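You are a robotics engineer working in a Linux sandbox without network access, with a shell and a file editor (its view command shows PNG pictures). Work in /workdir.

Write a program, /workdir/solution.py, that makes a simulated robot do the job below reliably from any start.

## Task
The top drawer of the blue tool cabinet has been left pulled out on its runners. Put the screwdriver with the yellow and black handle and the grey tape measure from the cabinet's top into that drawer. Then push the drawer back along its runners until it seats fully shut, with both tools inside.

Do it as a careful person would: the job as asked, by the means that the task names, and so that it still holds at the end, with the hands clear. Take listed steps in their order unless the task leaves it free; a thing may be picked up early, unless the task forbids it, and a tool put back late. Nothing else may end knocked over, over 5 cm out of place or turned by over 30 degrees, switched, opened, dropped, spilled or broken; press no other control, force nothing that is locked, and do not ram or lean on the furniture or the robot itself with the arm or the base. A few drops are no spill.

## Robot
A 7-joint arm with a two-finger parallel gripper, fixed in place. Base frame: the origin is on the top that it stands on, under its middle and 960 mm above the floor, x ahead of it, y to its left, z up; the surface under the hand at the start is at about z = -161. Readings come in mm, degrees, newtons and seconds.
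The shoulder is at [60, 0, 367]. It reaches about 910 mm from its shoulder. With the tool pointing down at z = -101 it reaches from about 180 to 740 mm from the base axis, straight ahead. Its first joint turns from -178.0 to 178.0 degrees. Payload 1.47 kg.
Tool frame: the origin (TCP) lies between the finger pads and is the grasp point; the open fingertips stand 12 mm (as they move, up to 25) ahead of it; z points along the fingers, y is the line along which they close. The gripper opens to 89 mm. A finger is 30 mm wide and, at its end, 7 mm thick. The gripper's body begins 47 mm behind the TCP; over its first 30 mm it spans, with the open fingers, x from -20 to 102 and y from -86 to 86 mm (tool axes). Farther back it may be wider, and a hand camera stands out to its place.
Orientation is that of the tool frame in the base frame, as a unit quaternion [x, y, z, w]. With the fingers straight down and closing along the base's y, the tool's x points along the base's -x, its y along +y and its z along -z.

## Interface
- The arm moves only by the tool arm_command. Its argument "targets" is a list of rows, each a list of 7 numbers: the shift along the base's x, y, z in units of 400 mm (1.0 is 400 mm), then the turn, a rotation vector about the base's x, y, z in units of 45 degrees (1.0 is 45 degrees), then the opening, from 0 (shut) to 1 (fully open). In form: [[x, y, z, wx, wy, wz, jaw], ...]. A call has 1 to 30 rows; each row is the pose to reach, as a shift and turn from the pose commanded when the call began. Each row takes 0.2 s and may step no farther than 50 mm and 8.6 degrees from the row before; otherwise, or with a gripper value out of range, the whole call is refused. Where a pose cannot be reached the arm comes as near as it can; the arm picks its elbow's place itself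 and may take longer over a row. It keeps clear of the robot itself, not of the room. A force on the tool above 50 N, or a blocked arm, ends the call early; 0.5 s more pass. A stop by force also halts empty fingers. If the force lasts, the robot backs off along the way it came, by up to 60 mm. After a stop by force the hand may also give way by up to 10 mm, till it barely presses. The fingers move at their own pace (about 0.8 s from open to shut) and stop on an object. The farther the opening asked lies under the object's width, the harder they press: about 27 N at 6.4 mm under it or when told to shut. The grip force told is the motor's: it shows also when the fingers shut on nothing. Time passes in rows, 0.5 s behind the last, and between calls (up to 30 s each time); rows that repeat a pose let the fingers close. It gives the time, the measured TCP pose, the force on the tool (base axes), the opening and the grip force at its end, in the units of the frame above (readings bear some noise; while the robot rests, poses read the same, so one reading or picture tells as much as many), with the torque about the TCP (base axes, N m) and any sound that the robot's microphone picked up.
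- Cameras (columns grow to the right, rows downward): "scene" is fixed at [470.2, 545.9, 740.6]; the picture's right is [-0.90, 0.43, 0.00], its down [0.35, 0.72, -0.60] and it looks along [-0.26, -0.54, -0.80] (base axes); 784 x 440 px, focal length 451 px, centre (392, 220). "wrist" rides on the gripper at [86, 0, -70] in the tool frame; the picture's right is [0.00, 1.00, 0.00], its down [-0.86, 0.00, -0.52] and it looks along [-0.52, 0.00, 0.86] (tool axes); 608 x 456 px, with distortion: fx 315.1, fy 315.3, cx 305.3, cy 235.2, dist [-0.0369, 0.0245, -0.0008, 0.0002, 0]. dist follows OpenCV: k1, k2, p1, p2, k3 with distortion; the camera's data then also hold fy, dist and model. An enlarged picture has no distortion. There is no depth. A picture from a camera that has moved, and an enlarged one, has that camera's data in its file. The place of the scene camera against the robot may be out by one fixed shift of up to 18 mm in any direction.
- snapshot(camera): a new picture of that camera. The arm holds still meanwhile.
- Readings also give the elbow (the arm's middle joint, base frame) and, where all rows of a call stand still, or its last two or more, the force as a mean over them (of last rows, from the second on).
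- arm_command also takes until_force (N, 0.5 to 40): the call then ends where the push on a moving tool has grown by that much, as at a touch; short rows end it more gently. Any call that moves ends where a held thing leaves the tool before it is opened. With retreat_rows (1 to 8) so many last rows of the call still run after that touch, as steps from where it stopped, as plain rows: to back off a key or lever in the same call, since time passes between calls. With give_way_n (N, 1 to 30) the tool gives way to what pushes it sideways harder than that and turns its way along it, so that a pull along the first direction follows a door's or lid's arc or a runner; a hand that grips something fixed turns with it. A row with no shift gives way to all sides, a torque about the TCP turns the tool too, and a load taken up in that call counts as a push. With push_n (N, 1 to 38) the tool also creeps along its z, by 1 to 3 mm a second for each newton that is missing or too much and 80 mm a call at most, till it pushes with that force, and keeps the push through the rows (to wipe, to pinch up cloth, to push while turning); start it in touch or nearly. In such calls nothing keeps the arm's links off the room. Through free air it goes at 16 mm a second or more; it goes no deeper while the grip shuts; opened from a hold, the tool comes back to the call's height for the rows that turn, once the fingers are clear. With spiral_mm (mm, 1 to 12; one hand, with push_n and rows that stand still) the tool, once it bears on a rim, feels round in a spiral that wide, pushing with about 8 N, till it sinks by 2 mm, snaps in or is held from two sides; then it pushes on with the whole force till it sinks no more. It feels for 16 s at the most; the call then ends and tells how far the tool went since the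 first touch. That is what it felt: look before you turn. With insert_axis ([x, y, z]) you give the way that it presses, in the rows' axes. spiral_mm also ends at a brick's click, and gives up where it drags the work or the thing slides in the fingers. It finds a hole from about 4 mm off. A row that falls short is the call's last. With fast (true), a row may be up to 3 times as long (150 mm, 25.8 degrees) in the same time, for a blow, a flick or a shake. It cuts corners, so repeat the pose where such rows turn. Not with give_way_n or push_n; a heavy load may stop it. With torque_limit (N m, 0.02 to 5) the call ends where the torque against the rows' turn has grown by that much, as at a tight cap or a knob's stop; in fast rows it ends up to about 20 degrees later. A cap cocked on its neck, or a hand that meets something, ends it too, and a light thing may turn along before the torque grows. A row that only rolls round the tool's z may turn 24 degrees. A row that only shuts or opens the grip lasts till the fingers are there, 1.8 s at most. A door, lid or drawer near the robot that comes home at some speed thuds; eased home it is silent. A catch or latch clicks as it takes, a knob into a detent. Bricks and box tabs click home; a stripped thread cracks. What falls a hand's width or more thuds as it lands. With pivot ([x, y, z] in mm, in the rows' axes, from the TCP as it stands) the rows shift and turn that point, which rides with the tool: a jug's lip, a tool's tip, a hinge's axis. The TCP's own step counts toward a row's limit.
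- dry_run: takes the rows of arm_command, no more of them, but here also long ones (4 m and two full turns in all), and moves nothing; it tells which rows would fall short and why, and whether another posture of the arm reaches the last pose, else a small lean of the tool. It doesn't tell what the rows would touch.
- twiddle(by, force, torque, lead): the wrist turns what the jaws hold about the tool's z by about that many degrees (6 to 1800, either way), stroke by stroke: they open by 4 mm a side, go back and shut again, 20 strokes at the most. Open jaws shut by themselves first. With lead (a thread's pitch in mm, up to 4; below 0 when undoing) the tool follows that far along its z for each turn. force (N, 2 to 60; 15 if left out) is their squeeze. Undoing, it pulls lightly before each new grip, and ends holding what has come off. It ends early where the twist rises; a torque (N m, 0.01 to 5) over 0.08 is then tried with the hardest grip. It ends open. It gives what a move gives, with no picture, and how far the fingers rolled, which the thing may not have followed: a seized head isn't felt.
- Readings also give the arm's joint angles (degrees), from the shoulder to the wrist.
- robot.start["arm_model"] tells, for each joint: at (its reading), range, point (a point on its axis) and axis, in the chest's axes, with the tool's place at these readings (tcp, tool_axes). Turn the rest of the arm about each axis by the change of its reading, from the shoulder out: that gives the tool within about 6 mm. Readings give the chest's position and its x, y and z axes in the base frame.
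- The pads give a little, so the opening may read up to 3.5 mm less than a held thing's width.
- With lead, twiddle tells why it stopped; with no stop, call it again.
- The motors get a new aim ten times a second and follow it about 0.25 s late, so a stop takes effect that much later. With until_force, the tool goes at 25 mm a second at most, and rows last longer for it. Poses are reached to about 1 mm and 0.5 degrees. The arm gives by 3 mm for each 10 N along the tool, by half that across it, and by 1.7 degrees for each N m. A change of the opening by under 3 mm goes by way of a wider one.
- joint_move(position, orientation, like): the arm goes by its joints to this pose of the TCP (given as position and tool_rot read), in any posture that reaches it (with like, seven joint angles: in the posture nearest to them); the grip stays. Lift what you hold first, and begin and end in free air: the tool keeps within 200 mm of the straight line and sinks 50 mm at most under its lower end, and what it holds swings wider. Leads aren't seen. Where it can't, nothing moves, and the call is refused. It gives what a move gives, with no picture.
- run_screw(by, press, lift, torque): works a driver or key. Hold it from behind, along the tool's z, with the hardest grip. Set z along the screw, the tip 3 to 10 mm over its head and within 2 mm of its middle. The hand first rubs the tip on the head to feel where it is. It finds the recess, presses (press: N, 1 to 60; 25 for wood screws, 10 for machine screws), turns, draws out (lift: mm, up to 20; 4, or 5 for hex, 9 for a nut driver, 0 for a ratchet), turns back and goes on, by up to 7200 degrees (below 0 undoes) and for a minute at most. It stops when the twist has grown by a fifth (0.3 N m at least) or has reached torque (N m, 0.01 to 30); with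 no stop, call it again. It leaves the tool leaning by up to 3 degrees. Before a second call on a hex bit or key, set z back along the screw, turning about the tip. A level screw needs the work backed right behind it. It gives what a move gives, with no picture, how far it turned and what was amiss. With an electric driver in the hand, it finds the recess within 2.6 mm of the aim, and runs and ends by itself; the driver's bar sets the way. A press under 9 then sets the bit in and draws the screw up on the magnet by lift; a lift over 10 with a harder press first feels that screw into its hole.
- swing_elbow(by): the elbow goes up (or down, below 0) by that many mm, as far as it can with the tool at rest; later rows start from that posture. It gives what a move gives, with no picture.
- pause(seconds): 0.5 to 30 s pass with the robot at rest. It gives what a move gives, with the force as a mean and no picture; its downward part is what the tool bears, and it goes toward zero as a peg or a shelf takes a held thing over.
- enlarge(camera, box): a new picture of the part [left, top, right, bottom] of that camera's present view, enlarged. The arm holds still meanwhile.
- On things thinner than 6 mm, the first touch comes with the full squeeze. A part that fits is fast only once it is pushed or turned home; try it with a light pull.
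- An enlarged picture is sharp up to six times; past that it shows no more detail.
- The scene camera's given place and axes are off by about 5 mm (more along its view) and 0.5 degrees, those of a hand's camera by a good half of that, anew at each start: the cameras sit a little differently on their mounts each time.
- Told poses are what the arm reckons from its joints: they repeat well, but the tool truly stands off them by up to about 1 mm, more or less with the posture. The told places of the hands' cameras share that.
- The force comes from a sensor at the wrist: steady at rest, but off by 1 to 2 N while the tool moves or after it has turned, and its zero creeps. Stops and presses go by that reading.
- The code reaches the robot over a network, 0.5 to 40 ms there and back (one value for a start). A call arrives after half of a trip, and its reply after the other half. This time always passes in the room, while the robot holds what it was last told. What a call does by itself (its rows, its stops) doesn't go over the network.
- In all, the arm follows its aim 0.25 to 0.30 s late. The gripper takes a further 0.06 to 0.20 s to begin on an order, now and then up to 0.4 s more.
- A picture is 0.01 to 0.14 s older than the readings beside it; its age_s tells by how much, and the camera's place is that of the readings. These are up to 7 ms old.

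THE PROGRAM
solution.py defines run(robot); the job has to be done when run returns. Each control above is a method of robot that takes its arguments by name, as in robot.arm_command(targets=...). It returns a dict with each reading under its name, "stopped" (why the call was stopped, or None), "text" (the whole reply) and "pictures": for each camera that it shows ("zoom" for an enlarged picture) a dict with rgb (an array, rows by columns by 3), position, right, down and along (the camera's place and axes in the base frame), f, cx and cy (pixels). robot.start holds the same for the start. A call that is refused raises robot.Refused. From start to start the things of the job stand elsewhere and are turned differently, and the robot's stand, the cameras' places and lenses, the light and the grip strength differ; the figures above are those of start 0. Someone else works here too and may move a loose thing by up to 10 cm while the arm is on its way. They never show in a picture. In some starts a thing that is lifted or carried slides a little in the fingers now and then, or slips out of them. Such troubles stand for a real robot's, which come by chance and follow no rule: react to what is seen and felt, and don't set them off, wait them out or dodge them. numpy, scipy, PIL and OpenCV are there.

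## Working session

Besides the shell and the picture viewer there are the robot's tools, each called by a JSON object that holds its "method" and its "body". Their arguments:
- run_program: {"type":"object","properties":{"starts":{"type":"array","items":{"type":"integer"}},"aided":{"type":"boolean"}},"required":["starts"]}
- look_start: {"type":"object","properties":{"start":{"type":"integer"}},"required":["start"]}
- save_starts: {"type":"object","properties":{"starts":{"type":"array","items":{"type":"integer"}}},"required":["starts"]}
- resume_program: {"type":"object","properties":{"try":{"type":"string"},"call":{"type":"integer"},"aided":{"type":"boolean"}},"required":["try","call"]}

Start 0 reads:
time: 0.0
position: [460.5, 54.3, 269.2]
tool_rot: [-0.001, 1.0, -0.001, 0.001]
force: [0.0, 0.0, 0.0]
wrist_torque: [0.0, 0.0, 0.0]
finger_gap: 88.8
grip_force: 0.1
joint angles: [85.9, -30.7, -72.4, 134.2, -34.1, 60.7, -145.6]
elbow: [100.1, -139.1, 626.8]
chest position: [0.1, -0.0, 367.1]
chest axes: [[1.0, 0.0, 0.0], [0.0, 1.0, 0.0], [0.0, 0.0, 1.0]]
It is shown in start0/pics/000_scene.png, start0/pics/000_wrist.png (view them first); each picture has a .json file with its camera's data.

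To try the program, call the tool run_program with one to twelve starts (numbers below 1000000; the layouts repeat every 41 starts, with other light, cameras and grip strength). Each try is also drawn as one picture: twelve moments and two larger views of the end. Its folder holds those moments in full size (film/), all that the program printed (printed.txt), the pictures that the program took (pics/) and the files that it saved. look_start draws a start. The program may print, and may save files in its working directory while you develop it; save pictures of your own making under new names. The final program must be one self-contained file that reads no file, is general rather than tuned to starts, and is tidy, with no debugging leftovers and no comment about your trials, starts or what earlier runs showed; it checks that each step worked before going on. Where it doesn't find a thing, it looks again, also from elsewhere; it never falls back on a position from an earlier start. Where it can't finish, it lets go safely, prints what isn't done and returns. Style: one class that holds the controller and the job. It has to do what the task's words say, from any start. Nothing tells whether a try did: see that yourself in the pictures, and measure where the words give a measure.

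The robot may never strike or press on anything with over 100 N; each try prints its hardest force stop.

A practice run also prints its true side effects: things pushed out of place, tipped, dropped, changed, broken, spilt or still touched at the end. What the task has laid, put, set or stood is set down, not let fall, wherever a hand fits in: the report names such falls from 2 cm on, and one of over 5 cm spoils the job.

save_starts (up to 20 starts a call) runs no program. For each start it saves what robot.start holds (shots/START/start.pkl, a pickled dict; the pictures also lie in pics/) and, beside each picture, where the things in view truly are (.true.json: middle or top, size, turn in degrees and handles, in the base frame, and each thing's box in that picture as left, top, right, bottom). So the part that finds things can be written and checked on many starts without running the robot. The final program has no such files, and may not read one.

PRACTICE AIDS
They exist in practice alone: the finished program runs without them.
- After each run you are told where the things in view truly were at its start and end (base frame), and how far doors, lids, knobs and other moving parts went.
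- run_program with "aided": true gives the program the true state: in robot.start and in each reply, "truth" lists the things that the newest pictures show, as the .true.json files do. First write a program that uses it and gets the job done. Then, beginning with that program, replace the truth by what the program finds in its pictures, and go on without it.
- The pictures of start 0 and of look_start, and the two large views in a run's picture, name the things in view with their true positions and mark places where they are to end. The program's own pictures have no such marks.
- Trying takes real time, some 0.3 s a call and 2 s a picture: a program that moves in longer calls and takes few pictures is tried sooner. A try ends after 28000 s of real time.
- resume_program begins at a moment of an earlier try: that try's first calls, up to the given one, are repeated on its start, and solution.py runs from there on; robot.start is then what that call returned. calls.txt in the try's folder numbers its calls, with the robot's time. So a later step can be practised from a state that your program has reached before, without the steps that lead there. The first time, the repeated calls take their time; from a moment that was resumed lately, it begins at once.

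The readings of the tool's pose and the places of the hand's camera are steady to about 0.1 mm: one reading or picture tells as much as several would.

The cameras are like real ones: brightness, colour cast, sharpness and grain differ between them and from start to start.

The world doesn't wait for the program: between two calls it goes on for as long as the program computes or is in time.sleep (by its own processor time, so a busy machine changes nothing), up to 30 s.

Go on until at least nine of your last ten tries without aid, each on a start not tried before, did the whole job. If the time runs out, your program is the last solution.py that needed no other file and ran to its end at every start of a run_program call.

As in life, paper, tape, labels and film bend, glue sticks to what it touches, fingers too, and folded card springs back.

```bash
cd /workdir; ls -laR . | head -50; cat start0/pics/*.json
```

```text
.:
total 16
drwxr-xr-x  4 agent agent 4096 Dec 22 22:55 .
drwxr-xr-x 22 root  root  4096 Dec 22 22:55 ..
drwxr-xr-x  2 agent agent 4096 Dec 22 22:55 pics
drwxr-xr-x  3 agent agent 4096 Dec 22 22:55 start0

./pics:
total 8
drwxr-xr-x 2 agent agent 4096 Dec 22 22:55 .
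drwxr-xr-x 4 agent agent 4096 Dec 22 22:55 ..

./start0:
total 12
drwxr-xr-x 3 agent agent 4096 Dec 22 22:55 .
drwxr-xr-x 4 agent agent 4096 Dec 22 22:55 ..
drwxr-xr-x 2 agent agent 4096 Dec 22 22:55 pics

./start0/pics:
total 936
drwxr-xr-x 2 agent agent   4096 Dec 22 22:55 .
drwxr-xr-x 3 agent agent   4096 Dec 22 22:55 ..
-rw-r--r-- 1 agent agent    195 Jan  1  1970 000_scene.json
-rw-r--r-- 1 agent agent 506819 Jan  1  1970 000_scene.png
-rw-r--r-- 1 agent agent    271 Jan  1  1970 000_wrist.json
-rw-r--r-- 1 agent agent 432504 Jan  1  1970 000_wrist.png
{"position": [470.2, 545.9, 740.6], "right": [-0.9023, 0.4312, 0.0], "down": [0.3458, 0.7237, -0.5972], "along": [-0.2575, -0.5389, -0.8021], "f": 451.2, "cx": 392.0, "cy": 220.0, "age_s": 0.053}{"position": [374.4, 53.7, 339.5], "right": [-0.002, 1.0, -0.0027], "down": [0.8554, 0.0032, 0.5179], "along": [0.5179, -0.0012, -0.8554], "f": 315.1, "cx": 305.3, "cy": 235.2, "fy": 315.3, "dist": [-0.0369, 0.0245, -0.0008, 0.0002, 0], "model": "radial", "age_s": 0.051}
```

View /workdir/start0/pics/000_scene.png

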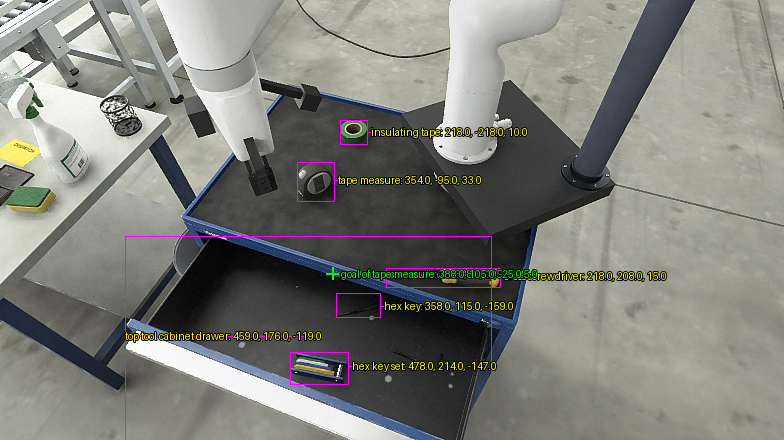

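View /workdir/start0/pics/000_wrist.png

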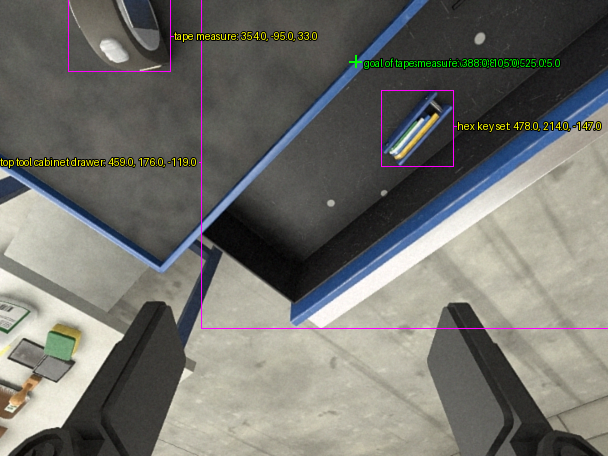

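{"method": "save_starts", "body": {"starts": [0,1,2,3,4,5,6,7,8,9,10,11,12,13,14,15,16,17,18,19]}}

```text
shots/0: start.pkl, pics/000_scene.true.json, pics/000_wrist.true.json
shots/1: start.pkl, pics/000_scene.true.json, pics/000_wrist.true.json
shots/2: start.pkl, pics/000_scene.true.json, pics/000_wrist.true.json
shots/3: start.pkl, pics/000_scene.true.json, pics/000_wrist.true.json
shots/4: start.pkl, pics/000_scene.true.json, pics/000_wrist.true.json
shots/5: start.pkl, pics/000_scene.true.json, pics/000_wrist.true.json
shots/6: start.pkl, pics/000_scene.true.json, pics/000_wrist.true.json
shots/7: start.pkl, pics/000_scene.true.json, pics/000_wrist.true.json
shots/8: start.pkl, pics/000_scene.true.json, pics/000_wrist.true.json
shots/9: start.pkl, pics/000_scene.true.json, pics/000_wrist.true.json
shots/10: start.pkl, pics/000_scene.true.json, pics/000_wrist.true.json
shots/11: start.pkl, pics/000_scene.true.json, pics/000_wrist.true.json
shots/12: start.pkl, pics/000_scene.true.json, pics/000_wrist.true.json
shots/13: start.pkl, pics/000_scene.true.json, pics/000_wrist.true.json
shots/14: start.pkl, pics/000_scene.true.json, pics/000_wrist.true.json
shots/15: start.pkl, pics/000_scene.true.json, pics/000_wrist.true.json
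shots/16: start.pkl, pics/000_scene.true.json, pics/000_wrist.true.json
shots/17: start.pkl, pics/000_scene.true.json, pics/000_wrist.true.json
shots/18: start.pkl, pics/000_scene.true.json, pics/000_wrist.true.json
shots/19: start.pkl, pics/000_scene.true.json, pics/000_wrist.true.json
```

```bash
cd /workdir; ls -R shots | head -30; nproc; free -g; python3 -c "import cv2, scipy, numpy, sys; print(cv2.__version__, scipy.__version__, numpy.__version__, sys.version)"; pip list 2>/dev/null
```

```text
shots:
0
1
10
11
12
13
14
15
16
17
18
19
2
3
4
5
6
7
8
9

shots/0:
pics
start.pkl

shots/0/pics:
000_scene.json
000_scene.png
000_scene.true.json
2
               total        used        free      shared  buff/cache   available
Mem:               3           0           3           0           0           3
Swap:              0           0           0
4.12.0 1.16.1 2.3.5 3.13.15 (main, Aug  5 2026, 12:25:43) [GCC 15.3.0]
```

```bash
cd /workdir; cat shots/0/pics/000_scene.true.json; echo; cat shots/0/pics/000_wrist.true.json; python3 -c "
import pickle
s=pickle.load(open('shots/0/start.pkl','rb'))
for k,v in s.items():
    if k=='pictures':
        for c,p in v.items(): print(c,{a:(b if a!='rgb' else b.shape) for a,b in p.items()})
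    else: print(k,v)
"
```

```text
{"time_s": 0.0, "things": [{"name": "cross screwdriver", "centre": [218.0, 208.0, 15.0], "size": [204.0, 34.0, 31.0], "yaw": -30.0, "tilt": 0, "foot_top_z": [0.0, 31.0], "handles": [[169.0, 236.0, 15.0]], "box": [386, 268, 500, 287]}, {"name": "top tool cabinet drawer", "centre": [459.0, 176.0, -119.0], "handles": [[567.0, 284.0, -48.0]], "moves": "slides", "axis": [0.71, 0.71, 0.0], "now": 220.0, "shut_open": [0.0, 375.0], "box": [125, 236, 491, 440]}, {"name": "tape measure", "centre": [354.0, -95.0, 33.0], "size": [72.0, 32.0, 67.0], "yaw": 10.0, "tilt": 1, "foot_top_z": [0.0, 67.0], "box": [297, 162, 334, 201]}, {"name": "hex key set", "centre": [478.0, 214.0, -147.0], "size": [105.0, 36.0, 28.0], "yaw": 144.0, "tilt": 0, "foot_top_z": [-161.0, -133.0], "box": [290, 352, 348, 384]}, {"name": "insulating tape", "centre": [218.0, -218.0, 10.0], "size": [62.0, 62.0, 19.0], "yaw": 135.0, "tilt": 0, "foot_top_z": [0.0, 19.0], "box": [340, 120, 367, 144]}, {"name": "hex key", "centre": [358.0, 115.0, -159.0], "size": [95.0, 36.0, 5.0], "yaw": 168.0, "tilt": 0, "foot_top_z": [-161.0, -156.0], "handles": [[371.0, 128.0, -159.0]], "box": [336, 293, 380, 317]}]}
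{"time_s": 0.0, "things": [{"name": "cross screwdriver", "centre": [218.0, 208.0, 15.0], "size": [204.0, 34.0, 31.0], "yaw": -30.0, "tilt": 0, "foot_top_z": [0.0, 31.0], "handles": [[169.0, 236.0, 15.0]]}, {"name": "top tool cabinet drawer", "centre": [459.0, 176.0, -119.0], "handles": [[567.0, 284.0, -48.0]], "moves": "slides", "axis": [0.71, 0.71, 0.0], "now": 220.0, "shut_open": [0.0, 375.0], "box": [201, -6, 627, 328]}, {"name": "tape measure", "centre": [354.0, -95.0, 33.0], "size": [72.0, 32.0, 67.0], "yaw": 10.0, "tilt": 1, "foot_top_z": [0.0, 67.0], "box": [68, -2, 170, 71]}, {"name": "hex key set", "centre": [478.0, 214.0, -147.0], "size": [105.0, 36.0, 28.0], "yaw": 144.0, "tilt": 0, "foot_top_z": [-161.0, -133.0], "box": [381, 90, 453, 166]}, {"name": "insulating tape", "centre": [218.0, -218.0, 10.0], "size": [62.0, 62.0, 19.0], "yaw": 135.0, "tilt": 0, "foot_top_z": [0.0, 19.0]}, {"name": "hex key", "centre": [358.0, 115.0, -159.0], "size": [95.0, 36.0, 5.0], "yaw": 168.0, "tilt": 0, "foot_top_z": [-161.0, -156.0], "handles": [[371.0, 128.0, -159.0]]}]}stopped None
text time: 0.0
position: [460.5, 54.3, 269.2]
tool_rot: [-0.001, 1.0, -0.001, 0.001]
force: [0.0, 0.0, 0.0]
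wrist_torque: [0.0, 0.0, 0.0]
finger_gap: 88.8
grip_force: 0.1
joint angles: [85.9, -30.7, -72.4, 134.2, -34.1, 60.7, -145.6]
elbow: [100.1, -139.1, 626.8]
chest position: [0.1, -0.0, 367.1]
chest axes: [[1.0, 0.0, 0.0], [0.0, 1.0, 0.0], [0.0, 0.0, 1.0]]
time 0.0
position [460.5, 54.3, 269.2]
tool_rot [-0.001, 1.0, -0.001, 0.001]
force [0.0, 0.0, 0.0]
wrist_torque [0.0, 0.0, 0.0]
finger_gap 88.8
grip_force 0.1
joint angles [85.9, -30.7, -72.4, 134.2, -34.1, 60.7, -145.6]
elbow [100.1, -139.1, 626.8]
chest position [0.1, -0.0, 367.1]
chest axes [[1.0, 0.0, 0.0], [0.0, 1.0, 0.0], [0.0, 0.0, 1.0]]
scene {'position': array([470.2, 545.9, 740.6]), 'right': array([-0.9023,  0.4312,  0.    ]), 'down': array([ 0.3458,  0.7237, -0.5972]), 'along': array([-0.2575, -0.5389, -0.8021]), 'f': 451.2, 'cx': 392.0, 'cy': 220.0, 'age_s': 0.053, 'rgb': (440, 784, 3)}
wrist {'position': array([374.4,  53.7, 339.5]), 'right': array([-0.002 ,  1.    , -0.0027]), 'down': array([0.8554, 0.0032, 0.5179]), 'along': array([ 0.5179, -0.0012, -0.8554]), 'f': 315.1, 'cx': 305.3, 'cy': 235.2, 'fy': 315.3, 'dist': array([-0.0369,  0.0245, -0.0008,  0.0002,  0.    ]), 'model': 'radial', 'age_s': 0.051, 'rgb': (456, 608, 3)}
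arm_model {'at': [85.91, -30.69, -72.35, 134.2, -34.06, 60.72, -145.62], 'range': [[-175.0, 175.0], [-116.0, 118.0], [-175.0, 175.0], [-3.0, 181.0], [-175.0, 175.0], [-95.0, 178.0], [-175.0, 175.0]], 'point': [[60.0, 0.0, 0.0], [60.0, 0.0, 0.0], [49.3, -149.2, 252.0], [100.2, -139.1, 260.1], [397.2, 11.7, 148.9], [397.2, 11.7, 148.9], [460.1, 54.6, 52.0]], 'axis': [[0.0, 0.0, 1.0], [-0.9975, 0.0713, 0.0], [-0.0364, -0.5091, 0.8599], [-0.244, 0.839, 0.4864], [0.7201, 0.4926, -0.4886], [-0.5659, 0.8245, -0.0027], [0.002, -0.0019, -1.0]], 'slides': [False, False, False, False, False, False, False], 'tcp': [460.4, 54.3, -97.8], 'tool_axes': [[-1.0, -0.0014, -0.002], [-0.0014, 1.0, -0.0019], [0.002, -0.0019, -1.0]]}
```

{"method": "save_starts", "body": {"starts": [20,21,22,23,24,25,26,27,28,29,30,31,32,33,34,35,36,37,38,39]}}

```text
shots/20: start.pkl, pics/000_scene.true.json, pics/000_wrist.true.json
shots/21: start.pkl, pics/000_scene.true.json, pics/000_wrist.true.json
shots/22: start.pkl, pics/000_scene.true.json, pics/000_wrist.true.json
shots/23: start.pkl, pics/000_scene.true.json, pics/000_wrist.true.json
shots/24: start.pkl, pics/000_scene.true.json, pics/000_wrist.true.json
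shots/25: start.pkl, pics/000_scene.true.json, pics/000_wrist.true.json
shots/26: start.pkl, pics/000_scene.true.json, pics/000_wrist.true.json
shots/27: start.pkl, pics/000_scene.true.json, pics/000_wrist.true.json
shots/28: start.pkl, pics/000_scene.true.json, pics/000_wrist.true.json
shots/29: start.pkl, pics/000_scene.true.json, pics/000_wrist.true.json
shots/30: start.pkl, pics/000_scene.true.json, pics/000_wrist.true.json
shots/31: start.pkl, pics/000_scene.true.json, pics/000_wrist.true.json
shots/32: start.pkl, pics/000_scene.true.json, pics/000_wrist.true.json
shots/33: start.pkl, pics/000_scene.true.json, pics/000_wrist.true.json
shots/34: start.pkl, pics/000_scene.true.json, pics/000_wrist.true.json
shots/35: start.pkl, pics/000_scene.true.json, pics/000_wrist.true.json
shots/36: start.pkl, pics/000_scene.true.json, pics/000_wrist.true.json
shots/37: start.pkl, pics/000_scene.true.json, pics/000_wrist.true.json
shots/38: start.pkl, pics/000_scene.true.json, pics/000_wrist.true.json
shots/39: start.pkl, pics/000_scene.true.json, pics/000_wrist.true.json
```

```bash
cd /workdir; cat > tab.py <<'E'
import json,pickle,numpy as np
for i in range(40):
    s=pickle.load(open(f'shots/{i}/start.pkl','rb'))
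    t=json.load(open(f'shots/{i}/pics/000_scene.true.json'))
    print(i,'tcp',s['position'],s['tool_rot'],'cam',s['pictures']['scene']['position'],s['pictures']['scene']['f'], 'chest',s['chest position'])
    for th in t['things']:
        if 'moves' in th: print('    ',th['name'],th['centre'],th['handles'],th['axis'],th['now'])
        else: print('    ',th['name'],th['centre'],th['size'],th['yaw'],th['tilt'],th.get('handles',''))
E
python3 tab.py
```

```text
0 tcp [460.5, 54.3, 269.2] [-0.001, 1.0, -0.001, 0.001] cam [470.2 545.9 740.6] 451.2 chest [0.1, -0.0, 367.1]
     cross screwdriver [218.0, 208.0, 15.0] [204.0, 34.0, 31.0] -30.0 0 [[169.0, 236.0, 15.0]]
     top tool cabinet drawer [459.0, 176.0, -119.0] [[567.0, 284.0, -48.0]] [0.71, 0.71, 0.0] 220.0
     tape measure [354.0, -95.0, 33.0] [72.0, 32.0, 67.0] 10.0 1 
     hex key set [478.0, 214.0, -147.0] [105.0, 36.0, 28.0] 144.0 0 
     insulating tape [218.0, -218.0, 10.0] [62.0, 62.0, 19.0] 135.0 0 
     hex key [358.0, 115.0, -159.0] [95.0, 36.0, 5.0] 168.0 0 [[371.0, 128.0, -159.0]]
1 tcp [332.6, 309.9, 217.5] [0.0, 1.0, 0.0, 0.0] cam [-167.8  564.7  555.8] 582.4 chest [-0.0, -0.0, 367.0]
     cross screwdriver [105.0, 190.0, 15.0] [204.0, 34.0, 31.0] 98.0 0 [[113.0, 134.0, 15.0]]
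     top tool cabinet drawer [388.0, 247.0, -119.0] [[496.0, 355.0, -48.0]] [0.71, 0.71, 0.0] 220.0
     tape measure [281.0, 0.0, 33.0] [72.0, 32.0, 67.0] 180.0 1 
     hex key set [407.0, 285.0, -147.0] [105.0, 36.0, 28.0] 144.0 0 
     hex key [217.0, 337.0, -159.0] [95.0, 36.0, 5.0] 132.0 0 [[234.0, 340.0, -159.0]]
     hex key [287.0, 186.0, -159.0] [95.0, 36.0, 5.0] 168.0 0 [[300.0, 199.0, -159.0]]
2 tcp [461.7, 32.5, 305.0] [0.0, 1.0, 0.0, 0.0] cam [ 821.2 -443.2  599.4] 466.5 chest [-0.1, -0.1, 367.0]
     cross screwdriver [225.0, -232.0, 15.0] [204.0, 34.0, 31.0] 41.0 0 [[183.0, -269.0, 15.0]]
     top tool cabinet drawer [449.0, -200.0, -119.0] [[602.0, -200.0, -48.0]] [1.0, 0.0, 0.0] 220.0
     tape measure [71.0, -276.0, 33.0] [72.0, 32.0, 67.0] 38.0 1 
3 tcp [397.7, 279.6, 254.4] [0.0, 1.0, 0.0, 0.0] cam [ 595.6 -387.3  756.7] 604.4 chest [-0.1, 0.0, 367.0]
     cross screwdriver [255.0, -30.0, 15.0] [204.0, 34.0, 31.0] 130.0 0 [[291.0, -74.0, 15.0]]
     top tool cabinet drawer [459.0, 176.0, -119.0] [[567.0, 284.0, -48.0]] [0.71, 0.71, 0.0] 220.0
     tape measure [387.0, -120.0, 33.0] [72.0, 32.0, 67.0] -129.0 1 
     hex key set [478.0, 214.0, -147.0] [105.0, 36.0, 28.0] 144.0 0 
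     hex key [287.0, 266.0, -159.0] [95.0, 36.0, 5.0] 132.0 0 [[305.0, 269.0, -159.0]]
     hex key [358.0, 115.0, -159.0] [95.0, 36.0, 5.0] 168.0 0 [[371.0, 128.0, -159.0]]
4 tcp [220.9, -374.6, 234.6] [-0.001, 1.0, 0.0, 0.0] cam [ 780.6 -632.6  542.5] 583.5 chest [0.1, -0.0, 367.1]
     cross screwdriver [42.0, -243.0, 15.0] [204.0, 34.0, 31.0] -151.0 0 [[92.0, -216.0, 15.0]]
     top tool cabinet drawer [349.0, -200.0, -119.0] [[502.0, -200.0, -48.0]] [1.0, 0.0, 0.0] 220.0
     tape measure [80.0, -432.0, 33.0] [72.0, 32.0, 67.0] 104.0 1 
     insulating tape [-100.0, -369.0, 10.0] [62.0, 62.0, 19.0] 90.0 0 
     hex key [235.0, -172.0, -159.0] [95.0, 36.0, 5.0] 123.0 0 [[253.0, -172.0, -159.0]]
5 tcp [71.2, 393.4, 284.0] [0.001, 1.0, 0.0, 0.0] cam [629.3 531.6 655.8] 604.4 chest [0.0, -0.1, 366.9]
     cross screwdriver [274.0, 167.0, 15.0] [204.0, 34.0, 31.0] 4.0 0 [[218.0, 163.0, 15.0]]
     top tool cabinet drawer [100.0, 349.0, -119.0] [[100.0, 502.0, -48.0]] [0.0, 1.0, 0.0] 220.0
     tape measure [254.0, -42.0, 33.0] [72.0, 32.0, 67.0] -14.0 1 
     hex key set [86.0, 389.0, -147.0] [105.0, 36.0, 28.0] -171.0 0 
6 tcp [288.1, -404.5, 232.6] [0.001, 1.0, 0.001, 0.001] cam [629.8 231.7 589. ] 502.1 chest [-0.0, 0.0, 366.9]
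     cross screwdriver [177.0, -273.0, 15.0] [204.0, 34.0, 31.0] 80.0 0 [[167.0, -329.0, 15.0]]
     top tool cabinet drawer [349.0, -100.0, -119.0] [[502.0, -100.0, -48.0]] [1.0, 0.0, 0.0] 220.0
     tape measure [217.0, -108.0, 33.0] [72.0, 32.0, 67.0] 99.0 1 
7 tcp [370.8, -355.0, 265.3] [0.0, 1.0, 0.0, 0.0] cam [630.1 264.2 657.6] 554.2 chest [-0.0, -0.2, 367.1]
     cross screwdriver [213.0, -62.0, 15.0] [204.0, 34.0, 31.0] 61.0 0 [[186.0, -112.0, 15.0]]
     top tool cabinet drawer [399.0, -150.0, -119.0] [[552.0, -150.0, -48.0]] [1.0, 0.0, 0.0] 220.0
     tape measure [54.0, -317.0, 33.0] [72.0, 32.0, 67.0] 49.0 1 
8 tcp [354.3, 144.8, 233.1] [0.0, 1.0, 0.0, 0.0] cam [772.6 530.2 505.4] 529.5 chest [-0.1, -0.1, 367.2]
     cross screwdriver [140.0, 228.0, 15.0] [204.0, 34.0, 31.0] -69.0 0 [[120.0, 281.0, 15.0]]
     top tool cabinet drawer [349.0, 200.0, -119.0] [[502.0, 200.0, -48.0]] [1.0, 0.0, 0.0] 220.0
     tape measure [34.0, 386.0, 33.0] [72.0, 32.0, 67.0] 133.0 1 
     hex key set [389.0, 214.0, -147.0] [105.0, 36.0, 28.0] 99.0 0 
     hex key [235.0, 228.0, -159.0] [95.0, 36.0, 5.0] 123.0 0 [[253.0, 228.0, -159.0]]
9 tcp [275.4, 278.0, 256.5] [0.0, 1.0, 0.001, 0.0] cam [769.5 142.5 739.9] 502.4 chest [-0.0, -0.1, 367.2]
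     cross screwdriver [296.0, 2.0, 15.0] [204.0, 34.0, 31.0] -80.0 0 [[286.0, 58.0, 15.0]]
     top tool cabinet drawer [388.0, 176.0, -119.0] [[496.0, 284.0, -48.0]] [0.71, 0.71, 0.0] 220.0
     tape measure [358.0, -241.0, 33.0] [72.0, 32.0, 67.0] -86.0 1 
     hex key [217.0, 266.0, -159.0] [95.0, 36.0, 5.0] 132.0 0 [[234.0, 269.0, -159.0]]
     hex key set [407.0, 214.0, -147.0] [105.0, 36.0, 28.0] 144.0 0 
     hex key [287.0, 115.0, -159.0] [95.0, 36.0, 5.0] 168.0 0 [[300.0, 128.0, -159.0]]
10 tcp [533.5, 27.4, 248.7] [0.001, 1.0, 0.0, 0.001] cam [ 393.8 -513.7  760.9] 604.4 chest [-0.0, 0.0, 367.1]
     cross screwdriver [216.0, -188.0, 15.0] [204.0, 34.0, 31.0] 147.0 0 [[264.0, -219.0, 15.0]]
     top tool cabinet drawer [318.0, 35.0, -119.0] [[426.0, 143.0, -48.0]] [0.71, 0.71, 0.0] 220.0
     tape measure [-37.0, -261.0, 33.0] [72.0, 32.0, 67.0] 1.0 1 
     hex key set [336.0, 73.0, -147.0] [105.0, 36.0, 28.0] 144.0 0 
11 tcp [487.0, 219.7, 253.4] [0.0, 1.0, 0.0, 0.001] cam [ 733.8 -488.6  499.6] 604.4 chest [0.0, 0.0, 367.1]
     cross screwdriver [231.0, 30.0, 15.0] [204.0, 34.0, 31.0] 148.0 0 [[279.0, 1.0, 15.0]]
     top tool cabinet drawer [353.0, 212.0, -119.0] [[461.0, 320.0, -48.0]] [0.71, 0.71, 0.0] 220.0
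     tape measure [262.0, -182.0, 33.0] [72.0, 32.0, 67.0] 16.0 1 
     hex key set [372.0, 250.0, -147.0] [105.0, 36.0, 28.0] 144.0 0 
12 tcp [451.8, -100.0, 293.9] [-0.001, 1.0, 0.0, 0.0] cam [ 285.3 -782.3  576.3] 537.0 chest [0.1, 0.2, 366.9]
     cross screwdriver [347.0, -14.0, 15.0] [204.0, 34.0, 31.0] -142.0 0 [[391.0, 21.0, 15.0]]
     top tool cabinet drawer [200.0, -249.0, -119.0] [[200.0, -402.0, -48.0]] [0.0, -1.0, 0.0] 220.0
     tape measure [218.0, 31.0, 33.0] [72.0, 32.0, 67.0] 96.0 1 
13 tcp [533.4, 32.9, 216.9] [0.001, 1.0, 0.001, 0.001] cam [-50.8 467.  631.5] 604.4 chest [0.0, 0.0, 367.1]
     cross screwdriver [449.0, -120.0, 15.0] [204.0, 34.0, 31.0] 54.0 0 [[416.0, -165.0, 15.0]]
     top tool cabinet drawer [459.0, 176.0, -119.0] [[567.0, 284.0, -48.0]] [0.71, 0.71, 0.0] 220.0
     tape measure [299.0, 3.0, 33.0] [72.0, 32.0, 67.0] 170.0 1 
     hex key set [478.0, 214.0, -147.0] [105.0, 36.0, 28.0] 144.0 0 
     hex key [358.0, 115.0, -159.0] [95.0, 36.0, 5.0] 168.0 0 [[371.0, 128.0, -159.0]]
14 tcp [458.2, -68.6, 305.1] [-0.001, 1.0, -0.001, 0.0] cam [ 720.5 -718.1  535.7] 604.4 chest [-0.1, -0.0, 366.9]
     cross screwdriver [315.0, -58.0, 15.0] [204.0, 34.0, 31.0] 28.0 0 [[265.0, -85.0, 15.0]]
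     top tool cabinet drawer [200.0, -349.0, -119.0] [[200.0, -502.0, -48.0]] [0.0, -1.0, 0.0] 220.0
     tape measure [223.0, 135.0, 33.0] [72.0, 32.0, 67.0] -106.0 1 
15 tcp [532.2, 47.2, 209.7] [0.0, 1.0, 0.0, 0.001] cam [293.3 633.5 653.3] 474.0 chest [-0.2, -0.2, 366.9]
     cross screwdriver [192.0, 79.0, 15.0] [204.0, 34.0, 31.0] 149.0 0 [[241.0, 50.0, 15.0]]
     top tool cabinet drawer [388.0, 176.0, -119.0] [[496.0, 284.0, -48.0]] [0.71, 0.71, 0.0] 220.0
     tape measure [243.0, -287.0, 33.0] [72.0, 32.0, 67.0] -81.0 1 
     hex key set [407.0, 214.0, -147.0] [105.0, 36.0, 28.0] 144.0 0 
16 tcp [426.2, -253.8, 308.7] [0.0, 1.0, 0.0, 0.0] cam [ -86.5 -603.6  671.1] 500.5 chest [-0.0, -0.1, 367.1]
     cross screwdriver [355.0, 3.0, 15.0] [204.0, 34.0, 31.0] -58.0 0 [[325.0, 51.0, 15.0]]
     top tool cabinet drawer [200.0, -249.0, -119.0] [[200.0, -402.0, -48.0]] [0.0, -1.0, 0.0] 220.0
     tape measure [244.0, 82.0, 33.0] [72.0, 32.0, 67.0] 84.0 1 
17 tcp [425.3, 154.9, 316.3] [-0.001, 1.0, 0.0, 0.0] cam [1018.8 -266.3 1029.3] 604.4 chest [-0.0, -0.1, 366.9]
     cross screwdriver [221.0, -158.0, 15.0] [204.0, 34.0, 31.0] -145.0 0 [[268.0, -125.0, 15.0]]
     top tool cabinet drawer [459.0, 176.0, -119.0] [[567.0, 284.0, -48.0]] [0.71, 0.71, 0.0] 220.0
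     tape measure [425.0, -58.0, 33.0] [72.0, 32.0, 67.0] 121.0 1 
18 tcp [469.2, -83.6, 316.8] [0.001, 1.0, 0.0, 0.0] cam [ 856.  -145.3  571.5] 604.4 chest [0.1, 0.0, 367.0]
     cross screwdriver [260.0, -173.0, 15.0] [204.0, 34.0, 31.0] 159.0 0 [[313.0, -193.0, 15.0]]
     top tool cabinet drawer [318.0, 105.0, -119.0] [[426.0, 214.0, -48.0]] [0.71, 0.71, 0.0] 220.0
     tape measure [117.0, -338.0, 33.0] [72.0, 32.0, 67.0] 19.0 1 
19 tcp [315.9, 283.7, 232.3] [0.0, 1.0, 0.0, 0.0] cam [ 672.1 -431.8  626.7] 604.4 chest [-0.1, 0.0, 367.0]
     cross screwdriver [230.0, -35.0, 15.0] [204.0, 34.0, 31.0] 62.0 0 [[203.0, -85.0, 15.0]]
     top tool cabinet drawer [388.0, 176.0, -119.0] [[496.0, 284.0, -48.0]] [0.71, 0.71, 0.0] 220.0
     tape measure [246.0, -196.0, 33.0] [72.0, 32.0, 67.0] 41.0 1 
     hex key set [407.0, 214.0, -147.0] [105.0, 36.0, 28.0] 144.0 0 
     hex key [217.0, 266.0, -159.0] [95.0, 36.0, 5.0] 132.0 0 [[234.0, 269.0, -159.0]]
     hex key [287.0, 115.0, -159.0] [95.0, 36.0, 5.0] 168.0 0 [[300.0, 128.0, -159.0]]
20 tcp [163.8, 404.6, 208.5] [0.001, 1.0, 0.0, 0.0] cam [719.9  54.8 819.1] 548.9 chest [0.1, 0.1, 366.9]
     cross screwdriver [354.0, -30.0, 15.0] [204.0, 34.0, 31.0] -9.0 0 [[298.0, -21.0, 15.0]]
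     top tool cabinet drawer [200.0, 249.0, -119.0] [[200.0, 402.0, -48.0]] [0.0, 1.0, 0.0] 220.0
     tape measure [149.0, -224.0, 33.0] [72.0, 32.0, 67.0] -151.0 1 
     hex key set [186.0, 289.0, -147.0] [105.0, 36.0, 28.0] -171.0 0 
     hex key [15.0, 192.0, -159.0] [95.0, 36.0, 5.0] 177.0 0 [[25.0, 206.0, -159.0]]
21 tcp [316.2, -402.9, 224.0] [-0.001, 1.0, 0.001, -0.001] cam [835.4 -22.9 643.5] 440.4 chest [-0.1, 0.0, 367.0]
     cross screwdriver [144.0, -358.0, 15.0] [204.0, 34.0, 31.0] -24.0 0 [[92.0, -335.0, 15.0]]
     top tool cabinet drawer [449.0, -200.0, -119.0] [[602.0, -200.0, -48.0]] [1.0, 0.0, 0.0] 220.0
     tape measure [226.0, -150.0, 33.0] [72.0, 32.0, 67.0] 73.0 1 
     insulating tape [0.0, -365.0, 10.0] [62.0, 62.0, 19.0] 90.0 0 
22 tcp [408.8, 217.3, 225.0] [-0.002, 1.0, 0.0, 0.0] cam [-29.2 856.3 628.7] 588.1 chest [0.1, 0.1, 367.1]
     cross screwdriver [144.0, 407.0, 15.0] [204.0, 34.0, 31.0] -111.0 0 [[164.0, 460.0, 15.0]]
     top tool cabinet drawer [349.0, 200.0, -119.0] [[502.0, 200.0, -48.0]] [1.0, 0.0, 0.0] 220.0
     tape measure [27.0, 262.0, 33.0] [72.0, 32.0, 67.0] -175.0 1 
     hex key set [389.0, 214.0, -147.0] [105.0, 36.0, 28.0] 99.0 0 
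     hex key [235.0, 228.0, -159.0] [95.0, 36.0, 5.0] 123.0 0 [[253.0, 228.0, -159.0]]
     hex key [291.0, 385.0, -159.0] [95.0, 36.0, 5.0] 87.0 0 [[306.0, 375.0, -159.0]]
23 tcp [448.9, -112.0, 277.7] [-0.001, 1.0, 0.0, 0.0] cam [777.8 407.  555. ] 457.6 chest [-0.0, -0.0, 367.2]
     cross screwdriver [304.0, -47.0, 15.0] [204.0, 34.0, 31.0] 117.0 0 [[330.0, -97.0, 15.0]]
     top tool cabinet drawer [388.0, 105.0, -119.0] [[496.0, 214.0, -48.0]] [0.71, 0.71, 0.0] 220.0
     tape measure [126.0, -292.0, 33.0] [72.0, 32.0, 67.0] 133.0 1 
24 tcp [452.9, 218.7, 304.6] [0.0, 1.0, -0.001, 0.0] cam [-435.2  918.9  801.4] 604.4 chest [-0.0, -0.0, 367.1]
     cross screwdriver [206.0, 236.0, 15.0] [204.0, 34.0, 31.0] 0.0 0 [[150.0, 235.0, 15.0]]
     top tool cabinet drawer [200.0, 449.0, -119.0] [[200.0, 602.0, -48.0]] [0.0, 1.0, 0.0] 220.0
     tape measure [489.0, 194.0, 33.0] [72.0, 32.0, 67.0] -171.0 1 
     insulating tape [491.0, 0.0, 10.0] [62.0, 62.0, 19.0] 180.0 0 
25 tcp [232.1, 417.4, 249.3] [0.0, 1.0, 0.0, 0.0] cam [778.9  -9.5 788.9] 577.6 chest [0.1, -0.1, 367.0]
     cross screwdriver [381.0, 55.0, 15.0] [204.0, 34.0, 31.0] 153.0 0 [[431.0, 29.0, 15.0]]
     top tool cabinet drawer [200.0, 249.0, -119.0] [[200.0, 402.0, -48.0]] [0.0, 1.0, 0.0] 220.0
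     tape measure [126.0, -196.0, 33.0] [72.0, 32.0, 67.0] -148.0 1 
     hex key set [186.0, 289.0, -147.0] [105.0, 36.0, 28.0] -171.0 0 
26 tcp [500.0, -187.5, 223.2] [0.0, 1.0, 0.0, 0.0] cam [1090.6  327.9  857. ] 604.4 chest [0.1, -0.0, 367.0]
     cross screwdriver [115.0, -184.0, 15.0] [204.0, 34.0, 31.0] 63.0 0 [[89.0, -234.0, 15.0]]
     top tool cabinet drawer [318.0, 105.0, -119.0] [[426.0, 214.0, -48.0]] [0.71, 0.71, 0.0] 220.0
     tape measure [353.0, -172.0, 33.0] [72.0, 32.0, 67.0] -154.0 1 
27 tcp [229.0, 370.3, 275.3] [0.0, 1.0, 0.0, 0.0] cam [451.  632.8 667.7] 539.3 chest [-0.0, 0.1, 367.0]
     cross screwdriver [408.0, 23.0, 15.0] [204.0, 34.0, 31.0] -25.0 0 [[357.0, 47.0, 15.0]]
     top tool cabinet drawer [459.0, 176.0, -119.0] [[567.0, 284.0, -48.0]] [0.71, 0.71, 0.0] 220.0
     tape measure [253.0, -60.0, 33.0] [72.0, 32.0, 67.0] 128.0 1 
     hex key [287.0, 266.0, -159.0] [95.0, 36.0, 5.0] 132.0 0 [[305.0, 269.0, -159.0]]
28 tcp [-109.9, 508.0, 225.6] [-0.001, 1.0, 0.0, 0.0] cam [811.1 580.3 950.8] 604.4 chest [-0.2, -0.0, 367.1]
     cross screwdriver [71.0, 281.0, 15.0] [204.0, 34.0, 31.0] 5.0 0 [[15.0, 276.0, 15.0]]
     top tool cabinet drawer [200.0, 449.0, -119.0] [[200.0, 602.0, -48.0]] [0.0, 1.0, 0.0] 220.0
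     tape measure [286.0, 172.0, 33.0] [72.0, 32.0, 67.0] -115.0 1 
     hex key [15.0, 392.0, -159.0] [95.0, 36.0, 5.0] 177.0 0 [[25.0, 406.0, -159.0]]
29 tcp [363.3, -344.7, 270.3] [0.0, 1.0, 0.0, 0.0] cam [619.9 322.3 721.7] 443.6 chest [0.0, -0.1, 366.8]
     cross screwdriver [131.0, -162.0, 15.0] [204.0, 34.0, 31.0] -158.0 0 [[183.0, -141.0, 15.0]]
     top tool cabinet drawer [318.0, 105.0, -119.0] [[426.0, 214.0, -48.0]] [0.71, 0.71, 0.0] 220.0
     tape measure [234.0, -324.0, 33.0] [72.0, 32.0, 67.0] 166.0 1 
     insulating tape [160.0, -372.0, 10.0] [62.0, 62.0, 19.0] 135.0 0 
30 tcp [354.3, -219.7, 268.9] [0.002, 1.0, 0.002, 0.0] cam [881.2  64.6 604.8] 589.0 chest [-0.1, 0.0, 367.0]
     cross screwdriver [392.0, -96.0, 15.0] [204.0, 34.0, 31.0] 148.0 1 [[440.0, -126.0, 15.0]]
     top tool cabinet drawer [353.0, 141.0, -119.0] [[461.0, 249.0, -48.0]] [0.71, 0.71, 0.0] 220.0
     tape measure [257.0, -156.0, 33.0] [72.0, 32.0, 67.0] -102.0 1 
     insulating tape [183.0, -325.0, 10.0] [62.0, 62.0, 19.0] 135.0 0 
31 tcp [509.6, 25.1, 302.0] [-0.001, 1.0, 0.002, 0.0] cam [723.2 631.5 515. ] 489.1 chest [-0.2, 0.0, 366.9]
     cross screwdriver [172.0, 156.0, 15.0] [204.0, 34.0, 31.0] 160.0 0 [[225.0, 137.0, 15.0]]
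     top tool cabinet drawer [388.0, 247.0, -119.0] [[496.0, 355.0, -48.0]] [0.71, 0.71, 0.0] 220.0
     tape measure [345.0, -106.0, 33.0] [72.0, 32.0, 67.0] -112.0 1 
32 tcp [304.6, -384.3, 223.9] [0.0, 1.0, 0.0, 0.0] cam [651.  334.2 650. ] 504.7 chest [0.0, 0.1, 366.9]
     cross screwdriver [218.0, -23.0, 15.0] [204.0, 34.0, 31.0] -145.0 0 [[264.0, 10.0, 15.0]]
     top tool cabinet drawer [449.0, 0.0, -119.0] [[602.0, 0.0, -48.0]] [1.0, 0.0, 0.0] 220.0
     tape measure [216.0, -186.0, 33.0] [72.0, 32.0, 67.0] 86.0 1 
     insulating tape [0.0, -217.0, 10.0] [62.0, 62.0, 19.0] 90.0 0 
33 tcp [145.2, 513.7, 306.4] [0.001, 1.0, 0.0, 0.0] cam [915.9 441.2 534.7] 604.4 chest [-0.0, -0.2, 367.1]
     cross screwdriver [310.0, 100.0, 15.0] [204.0, 34.0, 31.0] -57.0 0 [[279.0, 147.0, 15.0]]
     top tool cabinet drawer [200.0, 449.0, -119.0] [[200.0, 602.0, -48.0]] [0.0, 1.0, 0.0] 220.0
     tape measure [377.0, -42.0, 33.0] [72.0, 32.0, 67.0] -10.0 1 
34 tcp [458.5, -213.8, 301.4] [0.0, 1.0, 0.0, 0.0] cam [957.4  67.3 555.5] 604.4 chest [0.2, 0.2, 366.9]
     cross screwdriver [293.0, -87.0, 15.0] [204.0, 34.0, 31.0] -56.0 0 [[262.0, -40.0, 15.0]]
     top tool cabinet drawer [353.0, 141.0, -119.0] [[461.0, 249.0, -48.0]] [0.71, 0.71, 0.0] 220.0
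     tape measure [171.0, -191.0, 33.0] [72.0, 32.0, 67.0] 113.0 1 
     insulating tape [180.0, -400.0, 10.0] [62.0, 62.0, 19.0] 135.0 0 
35 tcp [183.4, 341.4, 266.8] [-0.001, 1.0, 0.0, 0.0] cam [864.1 487.5 567.3] 574.6 chest [-0.0, 0.0, 367.0]
     cross screwdriver [464.0, 214.0, 15.0] [204.0, 34.0, 31.0] 107.0 0 [[480.0, 160.0, 15.0]]
     top tool cabinet drawer [200.0, 449.0, -119.0] [[200.0, 602.0, -48.0]] [0.0, 1.0, 0.0] 220.0
     tape measure [278.0, 248.0, 33.0] [72.0, 32.0, 67.0] -12.0 1 
     hex key [172.0, 335.0, -159.0] [95.0, 36.0, 5.0] -147.0 0 [[172.0, 353.0, -159.0]]
     hex key set [186.0, 489.0, -147.0] [105.0, 36.0, 28.0] -171.0 0 
36 tcp [-29.1, 364.4, 226.2] [0.0, 1.0, 0.0, 0.0] cam [1067.3  548.3  762.5] 604.4 chest [0.1, -0.0, 367.2]
     cross screwdriver [172.0, 222.0, 15.0] [204.0, 34.0, 31.0] 42.0 0 [[130.0, 184.0, 15.0]]
     top tool cabinet drawer [200.0, 449.0, -119.0] [[200.0, 602.0, -48.0]] [0.0, 1.0, 0.0] 220.0
     tape measure [352.0, 178.0, 33.0] [72.0, 32.0, 67.0] 103.0 1 
     hex key [15.0, 392.0, -159.0] [95.0, 36.0, 5.0] 177.0 0 [[25.0, 406.0, -159.0]]
     hex key [172.0, 335.0, -159.0] [95.0, 36.0, 5.0] -147.0 0 [[172.0, 353.0, -159.0]]
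     hex key set [186.0, 489.0, -147.0] [105.0, 36.0, 28.0] -171.0 0 
37 tcp [460.6, 46.3, 289.5] [0.0, 1.0, 0.0, 0.0] cam [399.7 424.3 668.5] 604.4 chest [0.1, -0.0, 367.1]
     cross screwdriver [275.0, -378.0, 15.0] [204.0, 34.0, 31.0] -82.0 0 [[268.0, -322.0, 15.0]]
     top tool cabinet drawer [449.0, -200.0, -119.0] [[602.0, -200.0, -48.0]] [1.0, 0.0, 0.0] 220.0
     tape measure [184.0, -93.0, 33.0] [72.0, 32.0, 67.0] -6.0 1 
38 tcp [325.1, -277.2, 288.0] [0.0, 1.0, 0.001, 0.0] cam [827.9 137.2 543.8] 469.1 chest [-0.2, 0.1, 367.0]
     cross screwdriver [262.0, -83.0, 15.0] [204.0, 34.0, 31.0] 82.0 0 [[254.0, -139.0, 15.0]]
     top tool cabinet drawer [399.0, -50.0, -119.0] [[552.0, -50.0, -48.0]] [1.0, 0.0, 0.0] 220.0
     tape measure [118.0, -262.0, 33.0] [72.0, 32.0, 67.0] -105.0 1 
39 tcp [482.1, 229.7, 232.4] [0.001, 1.0, 0.0, 0.0] cam [-307.9  725.4  515.7] 507.4 chest [0.1, 0.0, 367.0]
     cross screwdriver [311.0, 244.0, 15.0] [204.0, 34.0, 31.0] 19.0 0 [[258.0, 226.0, 15.0]]
     top tool cabinet drawer [100.0, 449.0, -119.0] [[100.0, 602.0, -48.0]] [0.0, 1.0, 0.0] 220.0
     tape measure [281.0, 129.0, 33.0] [72.0, 32.0, 67.0] -39.0 1 
     insulating tape [265.0, 0.0, 10.0] [62.0, 62.0, 19.0] 180.0 0 
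```

```bash
cd /workdir; mkdir -p v; cat > mont.py <<'E'
import cv2,numpy as np
for k in range(0,40,6):
    ims=[]
    for i in range(k,k+6):
        i=min(i,39)
        im=cv2.imread(f'shots/{i}/pics/000_scene.png'); cv2.putText(im,str(i),(5,25),0,1,(0,0,255),2); ims.append(im)
    cv2.imwrite(f'v/m{k}.png',np.vstack([np.hstack(ims[j:j+2]) for j in (0,2,4)]))
E
python3 mont.py
```

```text
(no output)
```

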